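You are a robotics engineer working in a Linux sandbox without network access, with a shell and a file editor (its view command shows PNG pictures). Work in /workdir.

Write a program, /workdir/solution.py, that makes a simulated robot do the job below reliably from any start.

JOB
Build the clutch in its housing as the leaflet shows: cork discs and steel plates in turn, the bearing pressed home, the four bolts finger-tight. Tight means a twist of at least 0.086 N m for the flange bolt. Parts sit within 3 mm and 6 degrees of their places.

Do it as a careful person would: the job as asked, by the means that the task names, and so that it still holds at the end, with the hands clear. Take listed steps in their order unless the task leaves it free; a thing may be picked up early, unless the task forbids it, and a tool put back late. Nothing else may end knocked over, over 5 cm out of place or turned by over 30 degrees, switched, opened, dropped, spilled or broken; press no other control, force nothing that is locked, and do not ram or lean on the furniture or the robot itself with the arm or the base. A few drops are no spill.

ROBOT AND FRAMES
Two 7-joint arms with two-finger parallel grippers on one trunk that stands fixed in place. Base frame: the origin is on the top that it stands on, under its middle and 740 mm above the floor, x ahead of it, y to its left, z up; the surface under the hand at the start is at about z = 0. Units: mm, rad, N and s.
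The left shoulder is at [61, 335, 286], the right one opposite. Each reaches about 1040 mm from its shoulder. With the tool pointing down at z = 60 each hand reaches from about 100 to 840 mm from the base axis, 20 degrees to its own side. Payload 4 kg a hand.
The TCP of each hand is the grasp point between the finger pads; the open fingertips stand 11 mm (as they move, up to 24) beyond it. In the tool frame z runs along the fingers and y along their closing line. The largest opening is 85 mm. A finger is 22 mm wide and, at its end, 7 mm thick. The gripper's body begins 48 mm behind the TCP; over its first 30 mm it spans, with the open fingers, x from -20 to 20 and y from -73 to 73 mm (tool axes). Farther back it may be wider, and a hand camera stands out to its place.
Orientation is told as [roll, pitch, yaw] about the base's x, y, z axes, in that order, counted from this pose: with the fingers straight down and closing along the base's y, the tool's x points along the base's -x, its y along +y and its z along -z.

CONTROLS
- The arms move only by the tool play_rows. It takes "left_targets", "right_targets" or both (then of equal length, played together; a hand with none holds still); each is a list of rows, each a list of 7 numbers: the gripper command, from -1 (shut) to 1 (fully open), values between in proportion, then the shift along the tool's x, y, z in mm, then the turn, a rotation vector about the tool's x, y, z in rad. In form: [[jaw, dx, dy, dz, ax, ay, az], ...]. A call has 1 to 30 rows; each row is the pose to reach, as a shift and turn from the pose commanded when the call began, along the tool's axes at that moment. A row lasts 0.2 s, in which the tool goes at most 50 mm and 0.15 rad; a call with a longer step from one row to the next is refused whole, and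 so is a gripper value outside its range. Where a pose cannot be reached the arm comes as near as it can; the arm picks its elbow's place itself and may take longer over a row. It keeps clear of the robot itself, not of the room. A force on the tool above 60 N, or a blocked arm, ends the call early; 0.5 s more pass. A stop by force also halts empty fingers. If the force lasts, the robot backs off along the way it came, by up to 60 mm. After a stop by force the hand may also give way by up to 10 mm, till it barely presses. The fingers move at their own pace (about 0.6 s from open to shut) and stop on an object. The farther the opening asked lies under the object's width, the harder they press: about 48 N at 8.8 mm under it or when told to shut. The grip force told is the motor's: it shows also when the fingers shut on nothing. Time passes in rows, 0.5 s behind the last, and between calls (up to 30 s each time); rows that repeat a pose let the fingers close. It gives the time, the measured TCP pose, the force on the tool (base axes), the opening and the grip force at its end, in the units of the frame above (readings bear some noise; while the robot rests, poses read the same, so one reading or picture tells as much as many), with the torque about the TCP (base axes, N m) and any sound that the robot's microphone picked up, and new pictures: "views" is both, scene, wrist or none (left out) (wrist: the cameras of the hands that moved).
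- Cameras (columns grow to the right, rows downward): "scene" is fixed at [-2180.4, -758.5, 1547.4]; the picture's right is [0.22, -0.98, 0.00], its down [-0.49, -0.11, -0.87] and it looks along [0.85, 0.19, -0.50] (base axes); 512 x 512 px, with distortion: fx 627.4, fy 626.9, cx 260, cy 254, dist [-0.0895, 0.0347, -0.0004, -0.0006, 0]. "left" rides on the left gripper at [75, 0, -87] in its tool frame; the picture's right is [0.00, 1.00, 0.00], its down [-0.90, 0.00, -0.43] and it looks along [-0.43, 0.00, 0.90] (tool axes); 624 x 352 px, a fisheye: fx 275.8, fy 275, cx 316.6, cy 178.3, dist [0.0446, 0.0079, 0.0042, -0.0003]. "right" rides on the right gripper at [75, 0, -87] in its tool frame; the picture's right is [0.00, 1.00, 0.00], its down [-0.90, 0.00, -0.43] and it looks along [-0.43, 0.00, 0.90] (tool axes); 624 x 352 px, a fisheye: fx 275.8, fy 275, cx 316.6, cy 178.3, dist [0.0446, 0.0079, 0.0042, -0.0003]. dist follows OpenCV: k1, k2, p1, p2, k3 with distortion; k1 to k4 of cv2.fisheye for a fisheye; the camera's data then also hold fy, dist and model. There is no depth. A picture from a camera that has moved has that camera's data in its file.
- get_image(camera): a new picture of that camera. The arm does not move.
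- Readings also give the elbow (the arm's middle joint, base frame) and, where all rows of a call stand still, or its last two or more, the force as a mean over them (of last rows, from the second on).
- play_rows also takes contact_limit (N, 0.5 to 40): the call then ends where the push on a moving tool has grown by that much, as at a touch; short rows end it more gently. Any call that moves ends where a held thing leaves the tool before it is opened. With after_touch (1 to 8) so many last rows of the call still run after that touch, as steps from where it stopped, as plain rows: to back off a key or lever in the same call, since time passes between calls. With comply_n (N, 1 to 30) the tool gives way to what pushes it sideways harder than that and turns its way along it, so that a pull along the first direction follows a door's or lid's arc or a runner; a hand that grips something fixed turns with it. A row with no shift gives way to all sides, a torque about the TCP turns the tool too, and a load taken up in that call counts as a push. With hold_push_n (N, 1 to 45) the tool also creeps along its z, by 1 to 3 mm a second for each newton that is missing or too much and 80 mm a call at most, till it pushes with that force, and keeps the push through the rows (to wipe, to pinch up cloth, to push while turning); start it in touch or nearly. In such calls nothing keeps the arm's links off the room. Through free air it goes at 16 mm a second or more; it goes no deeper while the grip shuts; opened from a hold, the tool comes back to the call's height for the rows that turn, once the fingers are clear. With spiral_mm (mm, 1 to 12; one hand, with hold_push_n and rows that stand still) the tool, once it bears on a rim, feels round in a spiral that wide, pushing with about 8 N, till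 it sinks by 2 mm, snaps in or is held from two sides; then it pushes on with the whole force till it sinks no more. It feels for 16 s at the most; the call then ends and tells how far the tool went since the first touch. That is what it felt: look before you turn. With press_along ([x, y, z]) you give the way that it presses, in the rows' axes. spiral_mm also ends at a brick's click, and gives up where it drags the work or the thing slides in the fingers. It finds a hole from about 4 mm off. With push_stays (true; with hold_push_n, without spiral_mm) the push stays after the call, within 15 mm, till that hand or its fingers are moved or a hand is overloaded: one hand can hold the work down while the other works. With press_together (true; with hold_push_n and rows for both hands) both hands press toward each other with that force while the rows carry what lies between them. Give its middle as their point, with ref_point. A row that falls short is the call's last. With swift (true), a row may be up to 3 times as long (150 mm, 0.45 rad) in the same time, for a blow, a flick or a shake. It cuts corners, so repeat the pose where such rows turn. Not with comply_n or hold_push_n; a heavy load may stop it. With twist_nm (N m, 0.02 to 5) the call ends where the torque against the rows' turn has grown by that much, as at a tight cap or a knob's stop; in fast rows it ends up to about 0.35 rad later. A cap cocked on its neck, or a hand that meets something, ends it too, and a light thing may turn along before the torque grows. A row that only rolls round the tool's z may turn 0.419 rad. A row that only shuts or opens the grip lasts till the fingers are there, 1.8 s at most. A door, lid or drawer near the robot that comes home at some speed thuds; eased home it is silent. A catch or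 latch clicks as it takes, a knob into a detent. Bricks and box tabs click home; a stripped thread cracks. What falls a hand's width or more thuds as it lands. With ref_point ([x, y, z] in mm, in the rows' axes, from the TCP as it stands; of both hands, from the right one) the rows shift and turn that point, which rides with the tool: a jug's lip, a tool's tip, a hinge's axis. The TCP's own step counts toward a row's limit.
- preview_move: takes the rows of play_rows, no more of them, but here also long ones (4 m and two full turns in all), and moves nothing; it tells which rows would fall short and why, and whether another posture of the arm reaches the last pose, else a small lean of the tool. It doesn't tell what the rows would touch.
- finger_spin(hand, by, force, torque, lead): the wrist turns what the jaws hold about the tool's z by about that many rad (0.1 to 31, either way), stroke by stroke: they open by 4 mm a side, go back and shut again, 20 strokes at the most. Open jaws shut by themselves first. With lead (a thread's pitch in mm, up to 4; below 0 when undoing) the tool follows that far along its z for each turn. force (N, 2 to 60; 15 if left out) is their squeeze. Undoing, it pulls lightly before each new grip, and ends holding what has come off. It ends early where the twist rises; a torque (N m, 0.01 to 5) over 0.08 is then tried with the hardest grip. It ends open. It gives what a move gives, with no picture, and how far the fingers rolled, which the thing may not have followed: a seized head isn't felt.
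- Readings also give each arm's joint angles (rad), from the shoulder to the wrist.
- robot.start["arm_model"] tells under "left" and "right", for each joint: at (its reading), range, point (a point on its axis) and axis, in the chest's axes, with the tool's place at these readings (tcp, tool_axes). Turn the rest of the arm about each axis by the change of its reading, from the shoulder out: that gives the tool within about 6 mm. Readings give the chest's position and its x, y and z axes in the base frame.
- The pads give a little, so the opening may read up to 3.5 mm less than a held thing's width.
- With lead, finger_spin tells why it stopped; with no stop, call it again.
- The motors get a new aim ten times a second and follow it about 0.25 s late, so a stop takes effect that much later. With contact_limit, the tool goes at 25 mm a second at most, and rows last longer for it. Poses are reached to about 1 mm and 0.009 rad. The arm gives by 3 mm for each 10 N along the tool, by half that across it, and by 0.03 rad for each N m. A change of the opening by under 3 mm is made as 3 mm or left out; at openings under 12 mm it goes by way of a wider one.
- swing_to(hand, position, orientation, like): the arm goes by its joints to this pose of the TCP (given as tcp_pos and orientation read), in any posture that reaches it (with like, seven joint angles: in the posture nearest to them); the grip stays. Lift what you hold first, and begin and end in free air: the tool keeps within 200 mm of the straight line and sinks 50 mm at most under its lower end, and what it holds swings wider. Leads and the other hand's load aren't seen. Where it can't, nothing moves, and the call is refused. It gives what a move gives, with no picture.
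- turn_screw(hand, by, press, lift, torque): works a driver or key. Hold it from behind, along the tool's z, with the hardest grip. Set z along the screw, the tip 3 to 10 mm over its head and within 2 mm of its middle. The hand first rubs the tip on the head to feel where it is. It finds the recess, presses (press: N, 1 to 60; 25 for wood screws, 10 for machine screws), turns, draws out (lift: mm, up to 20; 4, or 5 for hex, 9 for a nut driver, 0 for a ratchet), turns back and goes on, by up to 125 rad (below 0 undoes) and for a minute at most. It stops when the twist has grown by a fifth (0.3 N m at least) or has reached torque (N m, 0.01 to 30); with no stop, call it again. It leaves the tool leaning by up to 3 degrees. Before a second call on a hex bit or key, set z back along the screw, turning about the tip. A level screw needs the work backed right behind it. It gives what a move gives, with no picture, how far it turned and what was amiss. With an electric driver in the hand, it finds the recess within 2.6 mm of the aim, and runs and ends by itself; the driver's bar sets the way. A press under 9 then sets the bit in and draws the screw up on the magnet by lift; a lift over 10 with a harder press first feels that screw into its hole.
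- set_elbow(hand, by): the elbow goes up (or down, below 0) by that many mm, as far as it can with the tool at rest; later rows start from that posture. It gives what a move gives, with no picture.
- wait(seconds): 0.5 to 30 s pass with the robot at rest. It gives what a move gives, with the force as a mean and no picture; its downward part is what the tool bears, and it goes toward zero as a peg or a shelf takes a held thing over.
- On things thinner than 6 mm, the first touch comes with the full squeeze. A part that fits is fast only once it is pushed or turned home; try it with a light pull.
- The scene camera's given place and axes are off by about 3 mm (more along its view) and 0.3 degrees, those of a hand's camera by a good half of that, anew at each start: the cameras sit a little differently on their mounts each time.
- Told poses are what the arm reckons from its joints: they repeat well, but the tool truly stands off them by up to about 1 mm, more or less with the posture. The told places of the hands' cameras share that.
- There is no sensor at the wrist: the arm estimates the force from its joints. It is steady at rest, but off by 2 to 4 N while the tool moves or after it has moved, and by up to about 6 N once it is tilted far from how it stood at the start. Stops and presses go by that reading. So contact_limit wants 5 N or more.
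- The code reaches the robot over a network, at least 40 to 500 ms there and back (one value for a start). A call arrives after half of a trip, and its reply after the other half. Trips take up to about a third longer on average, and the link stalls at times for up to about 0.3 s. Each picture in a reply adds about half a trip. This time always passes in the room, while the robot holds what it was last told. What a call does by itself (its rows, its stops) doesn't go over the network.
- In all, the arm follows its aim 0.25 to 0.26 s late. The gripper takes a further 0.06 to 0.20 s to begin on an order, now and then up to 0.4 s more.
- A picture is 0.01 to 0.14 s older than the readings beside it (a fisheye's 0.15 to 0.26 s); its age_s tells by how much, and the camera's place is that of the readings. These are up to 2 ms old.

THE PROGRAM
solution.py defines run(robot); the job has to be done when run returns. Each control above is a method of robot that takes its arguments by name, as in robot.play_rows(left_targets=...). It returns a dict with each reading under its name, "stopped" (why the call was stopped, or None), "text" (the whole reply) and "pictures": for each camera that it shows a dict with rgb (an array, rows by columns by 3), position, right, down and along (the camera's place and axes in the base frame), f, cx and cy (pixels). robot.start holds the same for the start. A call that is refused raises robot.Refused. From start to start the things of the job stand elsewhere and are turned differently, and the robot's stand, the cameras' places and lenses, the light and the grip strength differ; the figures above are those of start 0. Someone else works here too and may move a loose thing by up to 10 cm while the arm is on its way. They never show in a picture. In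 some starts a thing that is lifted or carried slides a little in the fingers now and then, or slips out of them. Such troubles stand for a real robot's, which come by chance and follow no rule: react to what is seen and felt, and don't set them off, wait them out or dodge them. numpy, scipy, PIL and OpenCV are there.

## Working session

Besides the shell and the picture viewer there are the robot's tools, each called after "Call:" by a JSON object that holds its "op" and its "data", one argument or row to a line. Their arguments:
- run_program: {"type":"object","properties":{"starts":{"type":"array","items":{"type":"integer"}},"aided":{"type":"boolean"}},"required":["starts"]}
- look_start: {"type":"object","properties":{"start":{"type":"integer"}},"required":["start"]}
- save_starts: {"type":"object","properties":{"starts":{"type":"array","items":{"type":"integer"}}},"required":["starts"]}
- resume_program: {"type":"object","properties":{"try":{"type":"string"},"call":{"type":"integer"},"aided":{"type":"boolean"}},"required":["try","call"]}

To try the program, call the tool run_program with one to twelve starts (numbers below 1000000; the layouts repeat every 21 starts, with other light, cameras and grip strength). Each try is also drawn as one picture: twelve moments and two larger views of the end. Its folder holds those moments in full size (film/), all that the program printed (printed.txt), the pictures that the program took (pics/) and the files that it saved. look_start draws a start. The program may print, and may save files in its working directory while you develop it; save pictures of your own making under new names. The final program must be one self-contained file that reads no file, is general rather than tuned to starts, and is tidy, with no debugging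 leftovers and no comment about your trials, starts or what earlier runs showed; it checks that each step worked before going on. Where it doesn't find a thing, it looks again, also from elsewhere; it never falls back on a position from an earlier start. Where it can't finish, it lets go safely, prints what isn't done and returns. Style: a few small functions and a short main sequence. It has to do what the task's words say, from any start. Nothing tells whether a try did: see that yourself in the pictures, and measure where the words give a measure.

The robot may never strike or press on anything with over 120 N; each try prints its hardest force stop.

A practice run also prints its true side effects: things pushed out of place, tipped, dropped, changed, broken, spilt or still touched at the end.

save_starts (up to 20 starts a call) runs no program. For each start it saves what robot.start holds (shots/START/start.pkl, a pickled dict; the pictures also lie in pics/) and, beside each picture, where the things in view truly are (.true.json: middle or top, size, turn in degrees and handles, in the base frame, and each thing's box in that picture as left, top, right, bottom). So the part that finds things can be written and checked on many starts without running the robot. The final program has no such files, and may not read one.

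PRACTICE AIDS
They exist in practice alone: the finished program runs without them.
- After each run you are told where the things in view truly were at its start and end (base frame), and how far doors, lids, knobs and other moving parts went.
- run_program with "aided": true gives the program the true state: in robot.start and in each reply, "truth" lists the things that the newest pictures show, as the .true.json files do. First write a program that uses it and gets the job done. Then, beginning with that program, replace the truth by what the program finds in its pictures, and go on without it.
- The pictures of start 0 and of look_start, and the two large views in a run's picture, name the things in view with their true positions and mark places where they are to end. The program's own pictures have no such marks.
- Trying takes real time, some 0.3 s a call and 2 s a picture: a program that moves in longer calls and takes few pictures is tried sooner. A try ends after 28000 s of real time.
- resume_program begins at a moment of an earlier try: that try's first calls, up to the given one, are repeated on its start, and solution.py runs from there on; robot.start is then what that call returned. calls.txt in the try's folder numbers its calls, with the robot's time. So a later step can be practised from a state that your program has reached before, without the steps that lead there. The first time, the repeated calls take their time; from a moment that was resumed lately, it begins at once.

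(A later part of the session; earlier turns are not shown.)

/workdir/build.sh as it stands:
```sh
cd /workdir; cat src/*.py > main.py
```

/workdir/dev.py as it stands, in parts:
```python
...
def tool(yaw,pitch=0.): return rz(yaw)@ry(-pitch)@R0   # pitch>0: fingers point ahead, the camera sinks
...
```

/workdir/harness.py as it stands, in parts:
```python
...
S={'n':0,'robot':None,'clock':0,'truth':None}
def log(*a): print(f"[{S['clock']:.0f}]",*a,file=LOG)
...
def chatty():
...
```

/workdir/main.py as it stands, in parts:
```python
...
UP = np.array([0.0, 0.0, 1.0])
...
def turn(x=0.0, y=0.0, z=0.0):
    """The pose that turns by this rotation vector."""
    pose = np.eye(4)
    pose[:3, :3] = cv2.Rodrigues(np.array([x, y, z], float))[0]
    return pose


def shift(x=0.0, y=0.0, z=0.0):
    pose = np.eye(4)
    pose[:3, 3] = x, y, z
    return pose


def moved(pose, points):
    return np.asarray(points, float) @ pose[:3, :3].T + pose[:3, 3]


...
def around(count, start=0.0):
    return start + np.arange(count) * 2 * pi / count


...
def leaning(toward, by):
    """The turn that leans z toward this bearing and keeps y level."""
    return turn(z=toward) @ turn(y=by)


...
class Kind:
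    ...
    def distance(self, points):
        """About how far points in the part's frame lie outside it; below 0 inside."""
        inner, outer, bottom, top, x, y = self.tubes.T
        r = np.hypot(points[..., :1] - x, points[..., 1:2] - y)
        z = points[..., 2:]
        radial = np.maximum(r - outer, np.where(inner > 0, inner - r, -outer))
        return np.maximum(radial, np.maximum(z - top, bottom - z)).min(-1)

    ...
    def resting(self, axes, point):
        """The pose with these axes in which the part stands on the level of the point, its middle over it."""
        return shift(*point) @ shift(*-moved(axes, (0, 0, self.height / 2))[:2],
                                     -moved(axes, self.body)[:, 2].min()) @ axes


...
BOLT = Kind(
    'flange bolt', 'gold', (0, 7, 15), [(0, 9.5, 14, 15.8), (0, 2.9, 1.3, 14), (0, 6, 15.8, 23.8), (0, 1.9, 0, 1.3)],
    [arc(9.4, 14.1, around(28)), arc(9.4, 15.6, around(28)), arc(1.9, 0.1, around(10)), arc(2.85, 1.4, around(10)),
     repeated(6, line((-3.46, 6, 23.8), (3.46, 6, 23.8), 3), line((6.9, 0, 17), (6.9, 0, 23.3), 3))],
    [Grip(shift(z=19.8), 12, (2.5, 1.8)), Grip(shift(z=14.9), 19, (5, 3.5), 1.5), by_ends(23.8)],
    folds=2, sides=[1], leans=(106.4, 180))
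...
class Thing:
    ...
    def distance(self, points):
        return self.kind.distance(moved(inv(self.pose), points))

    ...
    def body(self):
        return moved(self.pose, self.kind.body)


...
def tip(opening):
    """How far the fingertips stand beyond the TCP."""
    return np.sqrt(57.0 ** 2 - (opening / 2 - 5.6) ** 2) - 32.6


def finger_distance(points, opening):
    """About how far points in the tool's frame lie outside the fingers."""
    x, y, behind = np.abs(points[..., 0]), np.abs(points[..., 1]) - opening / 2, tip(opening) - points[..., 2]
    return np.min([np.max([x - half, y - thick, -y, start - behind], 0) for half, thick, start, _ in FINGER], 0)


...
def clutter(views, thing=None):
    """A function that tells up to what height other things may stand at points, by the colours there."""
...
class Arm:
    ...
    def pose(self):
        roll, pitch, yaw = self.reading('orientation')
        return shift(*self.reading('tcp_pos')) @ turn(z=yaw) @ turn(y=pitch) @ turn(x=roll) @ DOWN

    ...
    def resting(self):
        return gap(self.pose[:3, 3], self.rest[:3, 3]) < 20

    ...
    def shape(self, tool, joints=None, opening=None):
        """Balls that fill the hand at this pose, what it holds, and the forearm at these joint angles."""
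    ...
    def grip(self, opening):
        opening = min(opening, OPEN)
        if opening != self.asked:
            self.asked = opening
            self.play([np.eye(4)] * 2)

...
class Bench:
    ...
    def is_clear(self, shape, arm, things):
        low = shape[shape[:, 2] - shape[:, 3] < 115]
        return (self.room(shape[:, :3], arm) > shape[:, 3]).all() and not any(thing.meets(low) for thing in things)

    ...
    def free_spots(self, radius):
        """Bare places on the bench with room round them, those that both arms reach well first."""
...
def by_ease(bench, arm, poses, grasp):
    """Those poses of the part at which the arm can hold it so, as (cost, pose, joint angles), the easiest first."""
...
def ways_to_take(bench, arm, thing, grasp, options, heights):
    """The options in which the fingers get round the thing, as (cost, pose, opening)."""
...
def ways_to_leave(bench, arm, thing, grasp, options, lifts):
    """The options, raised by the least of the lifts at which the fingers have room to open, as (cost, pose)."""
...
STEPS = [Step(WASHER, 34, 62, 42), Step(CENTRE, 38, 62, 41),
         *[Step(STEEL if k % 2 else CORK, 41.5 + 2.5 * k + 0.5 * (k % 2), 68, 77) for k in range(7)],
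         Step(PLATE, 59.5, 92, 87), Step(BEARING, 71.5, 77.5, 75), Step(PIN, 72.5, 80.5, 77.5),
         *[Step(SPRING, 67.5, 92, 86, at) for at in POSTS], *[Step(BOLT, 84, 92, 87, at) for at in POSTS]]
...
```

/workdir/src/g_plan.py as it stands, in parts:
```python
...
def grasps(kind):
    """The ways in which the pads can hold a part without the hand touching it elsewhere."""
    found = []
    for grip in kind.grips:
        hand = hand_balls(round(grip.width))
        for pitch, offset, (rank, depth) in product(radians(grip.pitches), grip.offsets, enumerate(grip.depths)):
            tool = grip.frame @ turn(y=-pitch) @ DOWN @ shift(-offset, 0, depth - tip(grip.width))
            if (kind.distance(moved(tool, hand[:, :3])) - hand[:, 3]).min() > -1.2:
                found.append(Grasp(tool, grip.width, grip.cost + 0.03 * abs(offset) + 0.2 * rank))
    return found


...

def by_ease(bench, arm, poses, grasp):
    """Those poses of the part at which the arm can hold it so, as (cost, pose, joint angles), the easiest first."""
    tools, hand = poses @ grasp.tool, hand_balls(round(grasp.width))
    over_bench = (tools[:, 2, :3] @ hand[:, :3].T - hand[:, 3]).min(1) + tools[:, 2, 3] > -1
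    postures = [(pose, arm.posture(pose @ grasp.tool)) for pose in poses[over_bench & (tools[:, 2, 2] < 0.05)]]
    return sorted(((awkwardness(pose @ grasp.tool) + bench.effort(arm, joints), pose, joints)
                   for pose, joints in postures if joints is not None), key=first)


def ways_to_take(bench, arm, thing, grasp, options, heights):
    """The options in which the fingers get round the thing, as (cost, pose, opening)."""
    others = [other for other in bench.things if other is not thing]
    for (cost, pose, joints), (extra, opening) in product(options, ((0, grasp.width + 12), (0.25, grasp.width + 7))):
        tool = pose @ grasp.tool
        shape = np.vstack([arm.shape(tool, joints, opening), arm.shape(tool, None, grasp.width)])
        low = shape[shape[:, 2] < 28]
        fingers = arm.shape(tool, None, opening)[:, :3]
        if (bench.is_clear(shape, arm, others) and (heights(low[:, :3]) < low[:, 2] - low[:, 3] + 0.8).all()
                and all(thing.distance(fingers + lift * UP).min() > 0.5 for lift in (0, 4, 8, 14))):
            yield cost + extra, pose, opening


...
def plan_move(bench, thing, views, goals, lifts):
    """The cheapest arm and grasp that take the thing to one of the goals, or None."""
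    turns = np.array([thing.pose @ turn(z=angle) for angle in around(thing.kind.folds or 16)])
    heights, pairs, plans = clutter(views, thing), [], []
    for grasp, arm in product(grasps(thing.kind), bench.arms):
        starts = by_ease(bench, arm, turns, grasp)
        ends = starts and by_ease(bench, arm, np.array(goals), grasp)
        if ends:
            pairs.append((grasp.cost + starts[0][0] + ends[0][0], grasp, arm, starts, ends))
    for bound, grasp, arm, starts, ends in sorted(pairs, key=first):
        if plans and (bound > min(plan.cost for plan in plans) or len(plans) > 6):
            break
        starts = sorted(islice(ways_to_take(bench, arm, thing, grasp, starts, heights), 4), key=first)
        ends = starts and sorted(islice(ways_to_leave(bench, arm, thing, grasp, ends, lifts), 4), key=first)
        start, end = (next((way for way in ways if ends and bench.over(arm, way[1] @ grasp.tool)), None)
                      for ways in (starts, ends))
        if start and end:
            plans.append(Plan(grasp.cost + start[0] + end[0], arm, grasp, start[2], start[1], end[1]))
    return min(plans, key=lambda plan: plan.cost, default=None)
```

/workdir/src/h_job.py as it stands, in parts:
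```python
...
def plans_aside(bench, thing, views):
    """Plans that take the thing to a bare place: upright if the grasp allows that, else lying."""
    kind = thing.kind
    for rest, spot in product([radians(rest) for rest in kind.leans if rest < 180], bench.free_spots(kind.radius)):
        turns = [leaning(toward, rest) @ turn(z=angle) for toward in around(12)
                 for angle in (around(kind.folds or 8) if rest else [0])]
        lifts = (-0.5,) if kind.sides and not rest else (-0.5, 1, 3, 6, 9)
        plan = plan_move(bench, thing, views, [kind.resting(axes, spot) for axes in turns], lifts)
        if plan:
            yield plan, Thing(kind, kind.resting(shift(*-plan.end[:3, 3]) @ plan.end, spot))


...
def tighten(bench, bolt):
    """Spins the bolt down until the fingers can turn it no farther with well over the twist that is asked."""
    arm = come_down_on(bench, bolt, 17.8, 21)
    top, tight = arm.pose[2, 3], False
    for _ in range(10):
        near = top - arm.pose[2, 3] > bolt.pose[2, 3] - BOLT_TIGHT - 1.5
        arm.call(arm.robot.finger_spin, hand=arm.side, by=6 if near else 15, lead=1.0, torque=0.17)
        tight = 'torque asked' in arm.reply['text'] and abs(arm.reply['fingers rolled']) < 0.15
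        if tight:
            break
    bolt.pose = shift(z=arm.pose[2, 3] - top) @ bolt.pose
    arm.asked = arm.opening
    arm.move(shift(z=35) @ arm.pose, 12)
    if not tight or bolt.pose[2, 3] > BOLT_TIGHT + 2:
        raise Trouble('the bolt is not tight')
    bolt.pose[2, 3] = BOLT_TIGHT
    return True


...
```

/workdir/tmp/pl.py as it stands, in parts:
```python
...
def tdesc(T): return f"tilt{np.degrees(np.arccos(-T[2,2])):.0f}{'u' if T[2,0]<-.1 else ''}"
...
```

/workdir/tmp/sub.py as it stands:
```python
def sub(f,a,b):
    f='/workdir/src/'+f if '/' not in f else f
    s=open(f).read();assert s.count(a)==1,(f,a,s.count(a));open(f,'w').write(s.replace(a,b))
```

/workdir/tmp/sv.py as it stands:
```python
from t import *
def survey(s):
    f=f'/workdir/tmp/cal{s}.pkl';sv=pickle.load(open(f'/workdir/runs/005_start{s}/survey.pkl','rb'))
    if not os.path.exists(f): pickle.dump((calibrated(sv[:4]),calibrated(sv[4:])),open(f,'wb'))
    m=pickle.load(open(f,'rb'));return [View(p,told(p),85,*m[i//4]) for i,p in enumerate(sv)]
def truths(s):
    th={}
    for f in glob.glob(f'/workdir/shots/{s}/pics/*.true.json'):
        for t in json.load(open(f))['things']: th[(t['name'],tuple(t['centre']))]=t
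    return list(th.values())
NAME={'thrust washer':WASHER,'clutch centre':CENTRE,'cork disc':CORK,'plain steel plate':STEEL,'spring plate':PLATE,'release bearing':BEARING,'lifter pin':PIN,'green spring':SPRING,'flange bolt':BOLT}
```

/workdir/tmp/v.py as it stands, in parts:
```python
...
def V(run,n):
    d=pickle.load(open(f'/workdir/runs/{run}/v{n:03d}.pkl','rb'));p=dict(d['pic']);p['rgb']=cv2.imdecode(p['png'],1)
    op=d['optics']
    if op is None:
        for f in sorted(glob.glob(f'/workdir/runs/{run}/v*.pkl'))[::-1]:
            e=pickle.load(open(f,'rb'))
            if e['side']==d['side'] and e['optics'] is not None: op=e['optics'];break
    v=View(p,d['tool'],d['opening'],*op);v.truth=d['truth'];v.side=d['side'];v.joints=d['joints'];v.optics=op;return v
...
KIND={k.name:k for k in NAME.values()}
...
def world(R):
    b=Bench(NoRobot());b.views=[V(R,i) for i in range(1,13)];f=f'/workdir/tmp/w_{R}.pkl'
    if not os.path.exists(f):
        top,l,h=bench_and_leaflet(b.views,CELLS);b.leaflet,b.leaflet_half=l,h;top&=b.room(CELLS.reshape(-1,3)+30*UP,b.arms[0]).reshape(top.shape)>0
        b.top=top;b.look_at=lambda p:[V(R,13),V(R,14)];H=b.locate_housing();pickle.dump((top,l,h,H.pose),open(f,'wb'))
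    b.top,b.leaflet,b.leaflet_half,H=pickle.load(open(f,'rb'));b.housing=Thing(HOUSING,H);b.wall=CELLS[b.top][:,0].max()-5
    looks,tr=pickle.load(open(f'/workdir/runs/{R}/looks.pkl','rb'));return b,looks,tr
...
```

View /workdir/tmp/o.png

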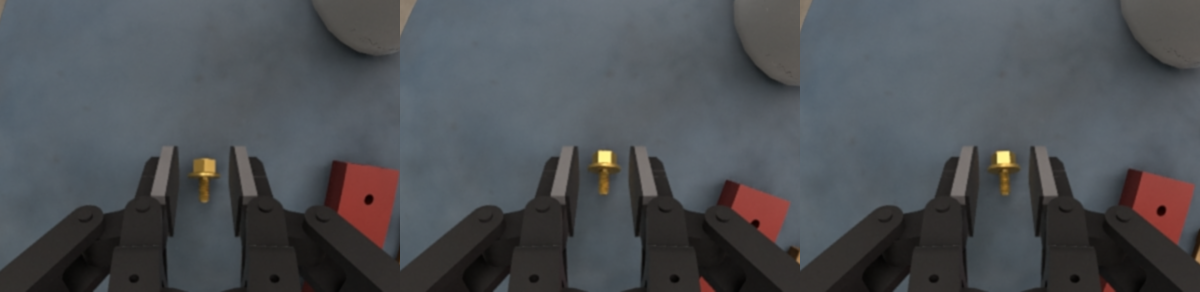

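```bash
cd /workdir/tmp && python3 - <<'E'
from sub import sub
sub('g_plan.py','''            if (kind.distance(moved(tool, hand[:, :3])) - hand[:, 3]).min() > -1.2:
''','''            body = moved(inv(tool), kind.body)
            wider = body[abs(body[:, 1]) > grip.width / 2 + 0.8]
            if (finger_distance(wider, grip.width) > 0.5).all() and (
                    kind.distance(moved(tool, hand[:, :3])) > hand[:, 3] - 1.2).all():
''')
sub('g_plan.py','''        fingers = arm.shape(tool, None, opening)[:, :3]
        if (bench.is_clear(shape, arm, others) and (heights(low[:, :3]) < low[:, 2] - low[:, 3] + 0.8).all()
                and all(thing.distance(fingers + lift * UP).min() > 0.5 for lift in (0, 4, 8, 14))):
''','''        passed = np.vstack([moved(inv(shift(z=lift) @ tool), thing.body) for lift in (0, 4, 8, 14)])
        if (bench.is_clear(shape, arm, others) and (heights(low[:, :3]) < low[:, 2] - low[:, 3] + 0.8).all()
                and finger_distance(passed, opening).min() > 0.5):
''')
E
cd ..; sh build.sh; cd tmp; cat > g.py <<'E'
from v import *
print({k.name:len(grasps(k)) for k in KIND.values()})
from collections import defaultdict
d=defaultdict(list)
for g in grasps(BOLT):
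    if g.width==12:
        p=round(np.degrees(np.arctan2(g.tool[0,2],-g.tool[2,2])));q=moved(inv(g.tool),(0,0,19.8));d[p].append((round(float(q[0]),1),round(float(tip(12)-q[2]),1)))
for p in sorted(d): 
    if p>=0: print(p,d[p])
E
python3 g.py; python3 ev.py > ev.txt; grep -v 'no truth' ev.txt; python3 pl.py 'pin,bolt,washer,spring plate,disc'
```

```text
{'thrust washer': 240, 'clutch centre': 110, 'cork disc': 84, 'steel plate': 28, 'spring plate': 32, 'bearing': 240, 'lifter pin': 480, 'spring': 480, 'flange bolt': 518}
0 [(-0.0, 2.5), (0.0, 1.8), (4.0, 2.5), (4.0, 1.8), (-4.0, 2.5), (-4.0, 1.8), (8.5, 2.5), (8.5, 1.8), (-8.5, 2.5), (-8.5, 1.8)]
15 [(8.5, 2.5), (8.5, 1.8)]
30 [(8.5, 2.5), (8.5, 1.8)]
45 [(8.5, 2.5), (8.5, 1.8)]
60 [(8.5, 2.5), (8.5, 1.8)]
75 [(8.5, 2.5), (8.5, 1.8)]
90 [(8.5, 2.5), (8.5, 1.8)]
thrust washer 13 of 13 mean [0.48 0.39 0.52 0.   0.75 1.   0.58] min [0.7 1. ]
clutch centre 13 of 13 mean [0.35 0.41 0.   0.02 0.81 0.63 5.13] min [0.7  0.53]
cork disc 13 of 13 mean [0.43 0.38 0.5  0.   0.77 0.82 1.73] min [0.54 0.76]
   MISS steel plate 017_start4 [33, 34] [396. -65.  13.] 0
   MISS steel plate 017_start5 [31, 32] [396. -65.  13.] 0
   MISS steel plate 017_start9 [31, 32] [ 253. -466.   13.] 0
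   OFF 017_start17 [27, 28] steel plate [ 274.5 -160.9   13. ] lean 0.0 yaw 6.6 s0.54 [276.0, -159.0, 13.0] 0
steel plate 36 of 39 mean [0.57 0.49 0.04 0.   0.81 0.98 1.24] min [0.45 0.71]
spring plate 13 of 13 mean [0.48 0.55 0.26 0.12 0.86 0.79 3.27] min [0.65 0.77]
   OFF 017_start17 [33, 34] bearing [ 526.8 -110.2    4.5] lean 0.0 yaw -4.2 s0.73 [527.0, -108.0, 5.0] 0
bearing 13 of 13 mean [0.59 0.47 0.5  0.   0.74 0.97 0.53] min [0.67 0.89]
   OFF 017_start5 [25, 26] lifter pin [ 274.2 -101.4   30.4] lean 180.0 yaw 131.0 s0.99 [274.0, -101.0, 23.0] 0
   OFF 017_start16 [27, 28] lifter pin [ 443.7 -325.7   28.4] lean 180.0 yaw -107.8 s0.83 [443.0, -325.0, 21.0] 0
lifter pin 13 of 13 mean [ 0.4   0.49  1.59 27.77  0.92  0.76  1.86] min [0.76 0.66]
   MISS spring 017_start0 [39, 40] [ 81. -45.  12.] 0
spring 51 of 52 mean [0.5  0.49 0.07 0.   0.7  0.83 0.79] min [0.44 0.78]
   OFF 017_start5 [19, 20] flange bolt [ 134.6 -270.4   10.2] lean 106.4 yaw 71.8 s0.61 [134.0, -270.0, 10.0] 112
   OFF 017_start17 [23, 24] flange bolt [   1.9 -217.9   10.2] lean 106.4 yaw 126.5 s0.79 [4.0, -217.0, 10.0] 107
   OFF 017_start18 [19, 20] flange bolt [ 214.7 -636.4   10.2] lean 106.4 yaw -82.4 s0.61 [215.0, -637.0, 10.0] 112
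flange bolt 44 of 52 mean [0.49 0.39 0.21 0.83 0.71 0.81 2.26] min [0.58 0.74]
{'thrust washer': 240, 'clutch centre': 110, 'cork disc': 84, 'steel plate': 28, 'spring plate': 32, 'bearing': 240, 'lifter pin': 480, 'spring': 480, 'flange bolt': 518}
== thrust washer 13 none 0
   5 [391. 541.  18.] l0 l w40 o52 tilt0>tilt0 z36.7 c1.1 0.5s
== cork disc 13 none 0
   4 [246. 265.  13.] l0 r w13 o25 tilt0>tilt0 z69.2 c1.8 1.7s
== spring plate 13 none 0
   14 [ 169. -500.   17.] l9 r w29 o41 tilt15u>tilt15u z79.3 c3.6 0.5s
== lifter pin 13 none 3
   9 [ 312. -754.    8.] l0 r w13.6 o25.6 tilt30>tilt30 z74.9 c3.0 2.2s
   0 [ 198. -561.    7.] l90 NONE | r w13.6 tilt45>tilt45u [454. -10.   8.] l0 OK c0.5 2.5s
   1 [ 252. -182.    6.] l68 NONE STUCK 9.5s
   7 [ 391. -373.    8.] l180 NONE STUCK 4.7s
== flange bolt 52 none 11
   0 [ 246. -725.   10.] l106 r w19 o26 tilt31u>tilt75 z86.7 c5.7 1.0s
   0 [ 582. -527.   10.] l106 NONE | r w19 tilt14u>tilt14u [482. 162.  10.] l106 OK c3.1 3.7s
   5 [ 205. -425.   10.] l106 NONE | r w19 tilt29>tilt29 [ 516. -118.   10.] l106 OK c4.2 2.9s
   5 [ 135. -270.   10.] l106 NONE | l w19 tilt44>tilt44 [ 516. -118.   10.] l106 OK c3.6 2.3s
   5 [129. -44.  10.] l106 NONE | l w19 tilt14u>tilt14u [ 516. -118.   10.] l106 OK c3.6 2.7s
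   9 [  82. -411.   10.] l106 NONE | r w23.8 tilt47>tilt47 [348. 242.  10.] l106 OK c3.1 3.2s
   16 [ 313. -620.   10.] l106 NONE | r w23.8 tilt22>tilt22 [120. -36.  10.] l106 OK c3.4 2.3s
   16 [  44. -596.   10.] l106 NONE | r w19 tilt14>tilt14 [528. 104.  10.] l106 OK c3.4 3.2s
   17 [ 107. -249.   10.] l106 NONE | l w19 tilt44>tilt44 [512. 104.  10.] l106 OK c3.0 5.2s
   17 [   2. -218.   10.] l106 NONE | r w19 tilt29u>tilt29u [512. 104.  10.] l106 OK c3.8 3.6s
   18 [ 215. -636.   10.] l106 NONE | r w19 tilt1>tilt1 [474. 124.  10.] l106 OK c3.6 2.4s
   18 [  93. -237.   10.] l106 NONE | l w19 tilt14u>tilt14u [474. 124.  10.] l106 OK c3.6 2.8s
```

```bash
cd /workdir/tmp && cat > d4.py <<'E'
from v import *
from pl import tdesc
from collections import Counter
ev=pickle.load(open('ev.pkl','rb'));R='017_start7';k=PIN
r=[r for r in ev if r[0]==k.name and r[1]==R][0];t=Thing(k,r[3][0]);vs=[V(R,n) for n in r[2]];b,_,_=world(R)
turns=np.array([t.pose@turn(z=a) for a in around(16)]);h=clutter(vs,t);sp=b.free_spots(7);print(sp)
goals=np.array([k.resting(leaning(to,pi/2)@turn(z=a),sp[1]) for to in around(12) for a in around(8)])
for g in grasps(k):
    for arm in b.arms:
        s=by_ease(b,arm,turns,g);w=list(ways_to_take(b,arm,t,g,s,h))
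        if w and -(w[0][1]@g.tool)[2,2]<.8: 
            e=by_ease(b,arm,goals,g);print(arm.side,g.width,tdesc(w[0][1]@g.tool),g.tool[:3,3],len(w),len(e),len(list(ways_to_leave(b,arm,t,g,e,(-.5,1,3,6,9)))),e and tdesc(e[0][1]@g.tool))
E
python3 d4.py | head -20
```

```text
[array([338., 216.,   0.]), array([116.,  36.,   0.]), array([520., -38.,   0.]), array([588., 106.,   0.]), array([488., 218.,   0.]), array([670., -20.,   0.])]
right 13.6 tilt45u [ 8.76  0.   -8.28] 2 0 0 []
right 13.6 tilt45u [ 9.47  0.   -8.99] 2 0 0 []
left 13.6 tilt45 [-8.76  0.   -8.28] 1 0 0 []
right 13.6 tilt45 [-8.76  0.   -8.28] 5 0 0 []
right 13.6 tilt45 [-9.47  0.   -8.99] 4 0 0 []
```

```bash
cd /workdir/tmp && python3 - <<'E'
from sub import sub
sub('g_plan.py',"def by_ease(bench, arm, poses, grasp):","def by_ease(bench, arm, poses, grasp, lift=0):")
sub('g_plan.py',"tools[:, 2, 3] > -1","tools[:, 2, 3] + lift > -1")
sub('g_plan.py',"by_ease(bench, arm, np.array(goals), grasp)","by_ease(bench, arm, np.array(goals), grasp, lifts[-1])")
sub('h_job.py',"(-0.5, 1, 3, 6, 9)","(-0.5, 1, 3, 6, 9, 12)")
sub('h_job.py','''        tight = 'torque asked' in arm.reply['text'] and abs(arm.reply['fingers rolled']) < 0.15
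        if tight:
''','''        tight = 'torque asked' in arm.reply['text'] and abs(arm.reply['fingers rolled']) < 0.15
        if tight or 'hold nothing' in arm.reply['text']:
''')
E
cd ..; sh build.sh; cd tmp;  python3 pl.py 'pin'; cat smoke_extra.py; time python3 smoke.py
```

```text
{'thrust washer': 240, 'clutch centre': 110, 'cork disc': 84, 'steel plate': 28, 'spring plate': 32, 'bearing': 240, 'lifter pin': 480, 'spring': 480, 'flange bolt': 518}
== lifter pin 13 none 3
   9 [ 312. -754.    8.] l0 r w13.6 o25.6 tilt30>tilt30 z74.9 c3.1 2.4s
   0 [ 198. -561.    7.] l90 NONE | r w13.6 tilt45>tilt45u [454. -10.   8.] l0 OK c0.6 2.7s
   1 [ 252. -182.    6.] l68 NONE STUCK 14.6s
   7 [ 391. -373.    8.] l180 NONE | r w13.6 tilt45u>tilt67 [338. 216.   6.] l68 OK c2.9 3.4s

The clutch is built.
real	1m23.219s
user	1m20.936s
sys	0m2.452s
```

```bash
cd /workdir && cat > solution.py <<'E'
import sys,os;sys.path.insert(0,'/workdir')
from harness import *
chatty();M.TRIES=4;M.print=lambda *a:log('PRINT',*a)
N=int(os.getcwd().split('start')[-1])
if N<105:
    M.STEPS[:]=M.STEPS[:12];S['cap']=2200
    if N%2:
        for k in (M.CORK,M.STEEL):
            for g in k.grips: g.depths=g.depths[::-1]
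else:
    M.STEPS[:]=M.STEPS[1:2]+M.STEPS[9:];S['cap']=2600
@guarded
def run(robot):
    M.run(robot);log('END',f'cpu {time.process_time():.0f}')
E
```

```text
(no output)
```

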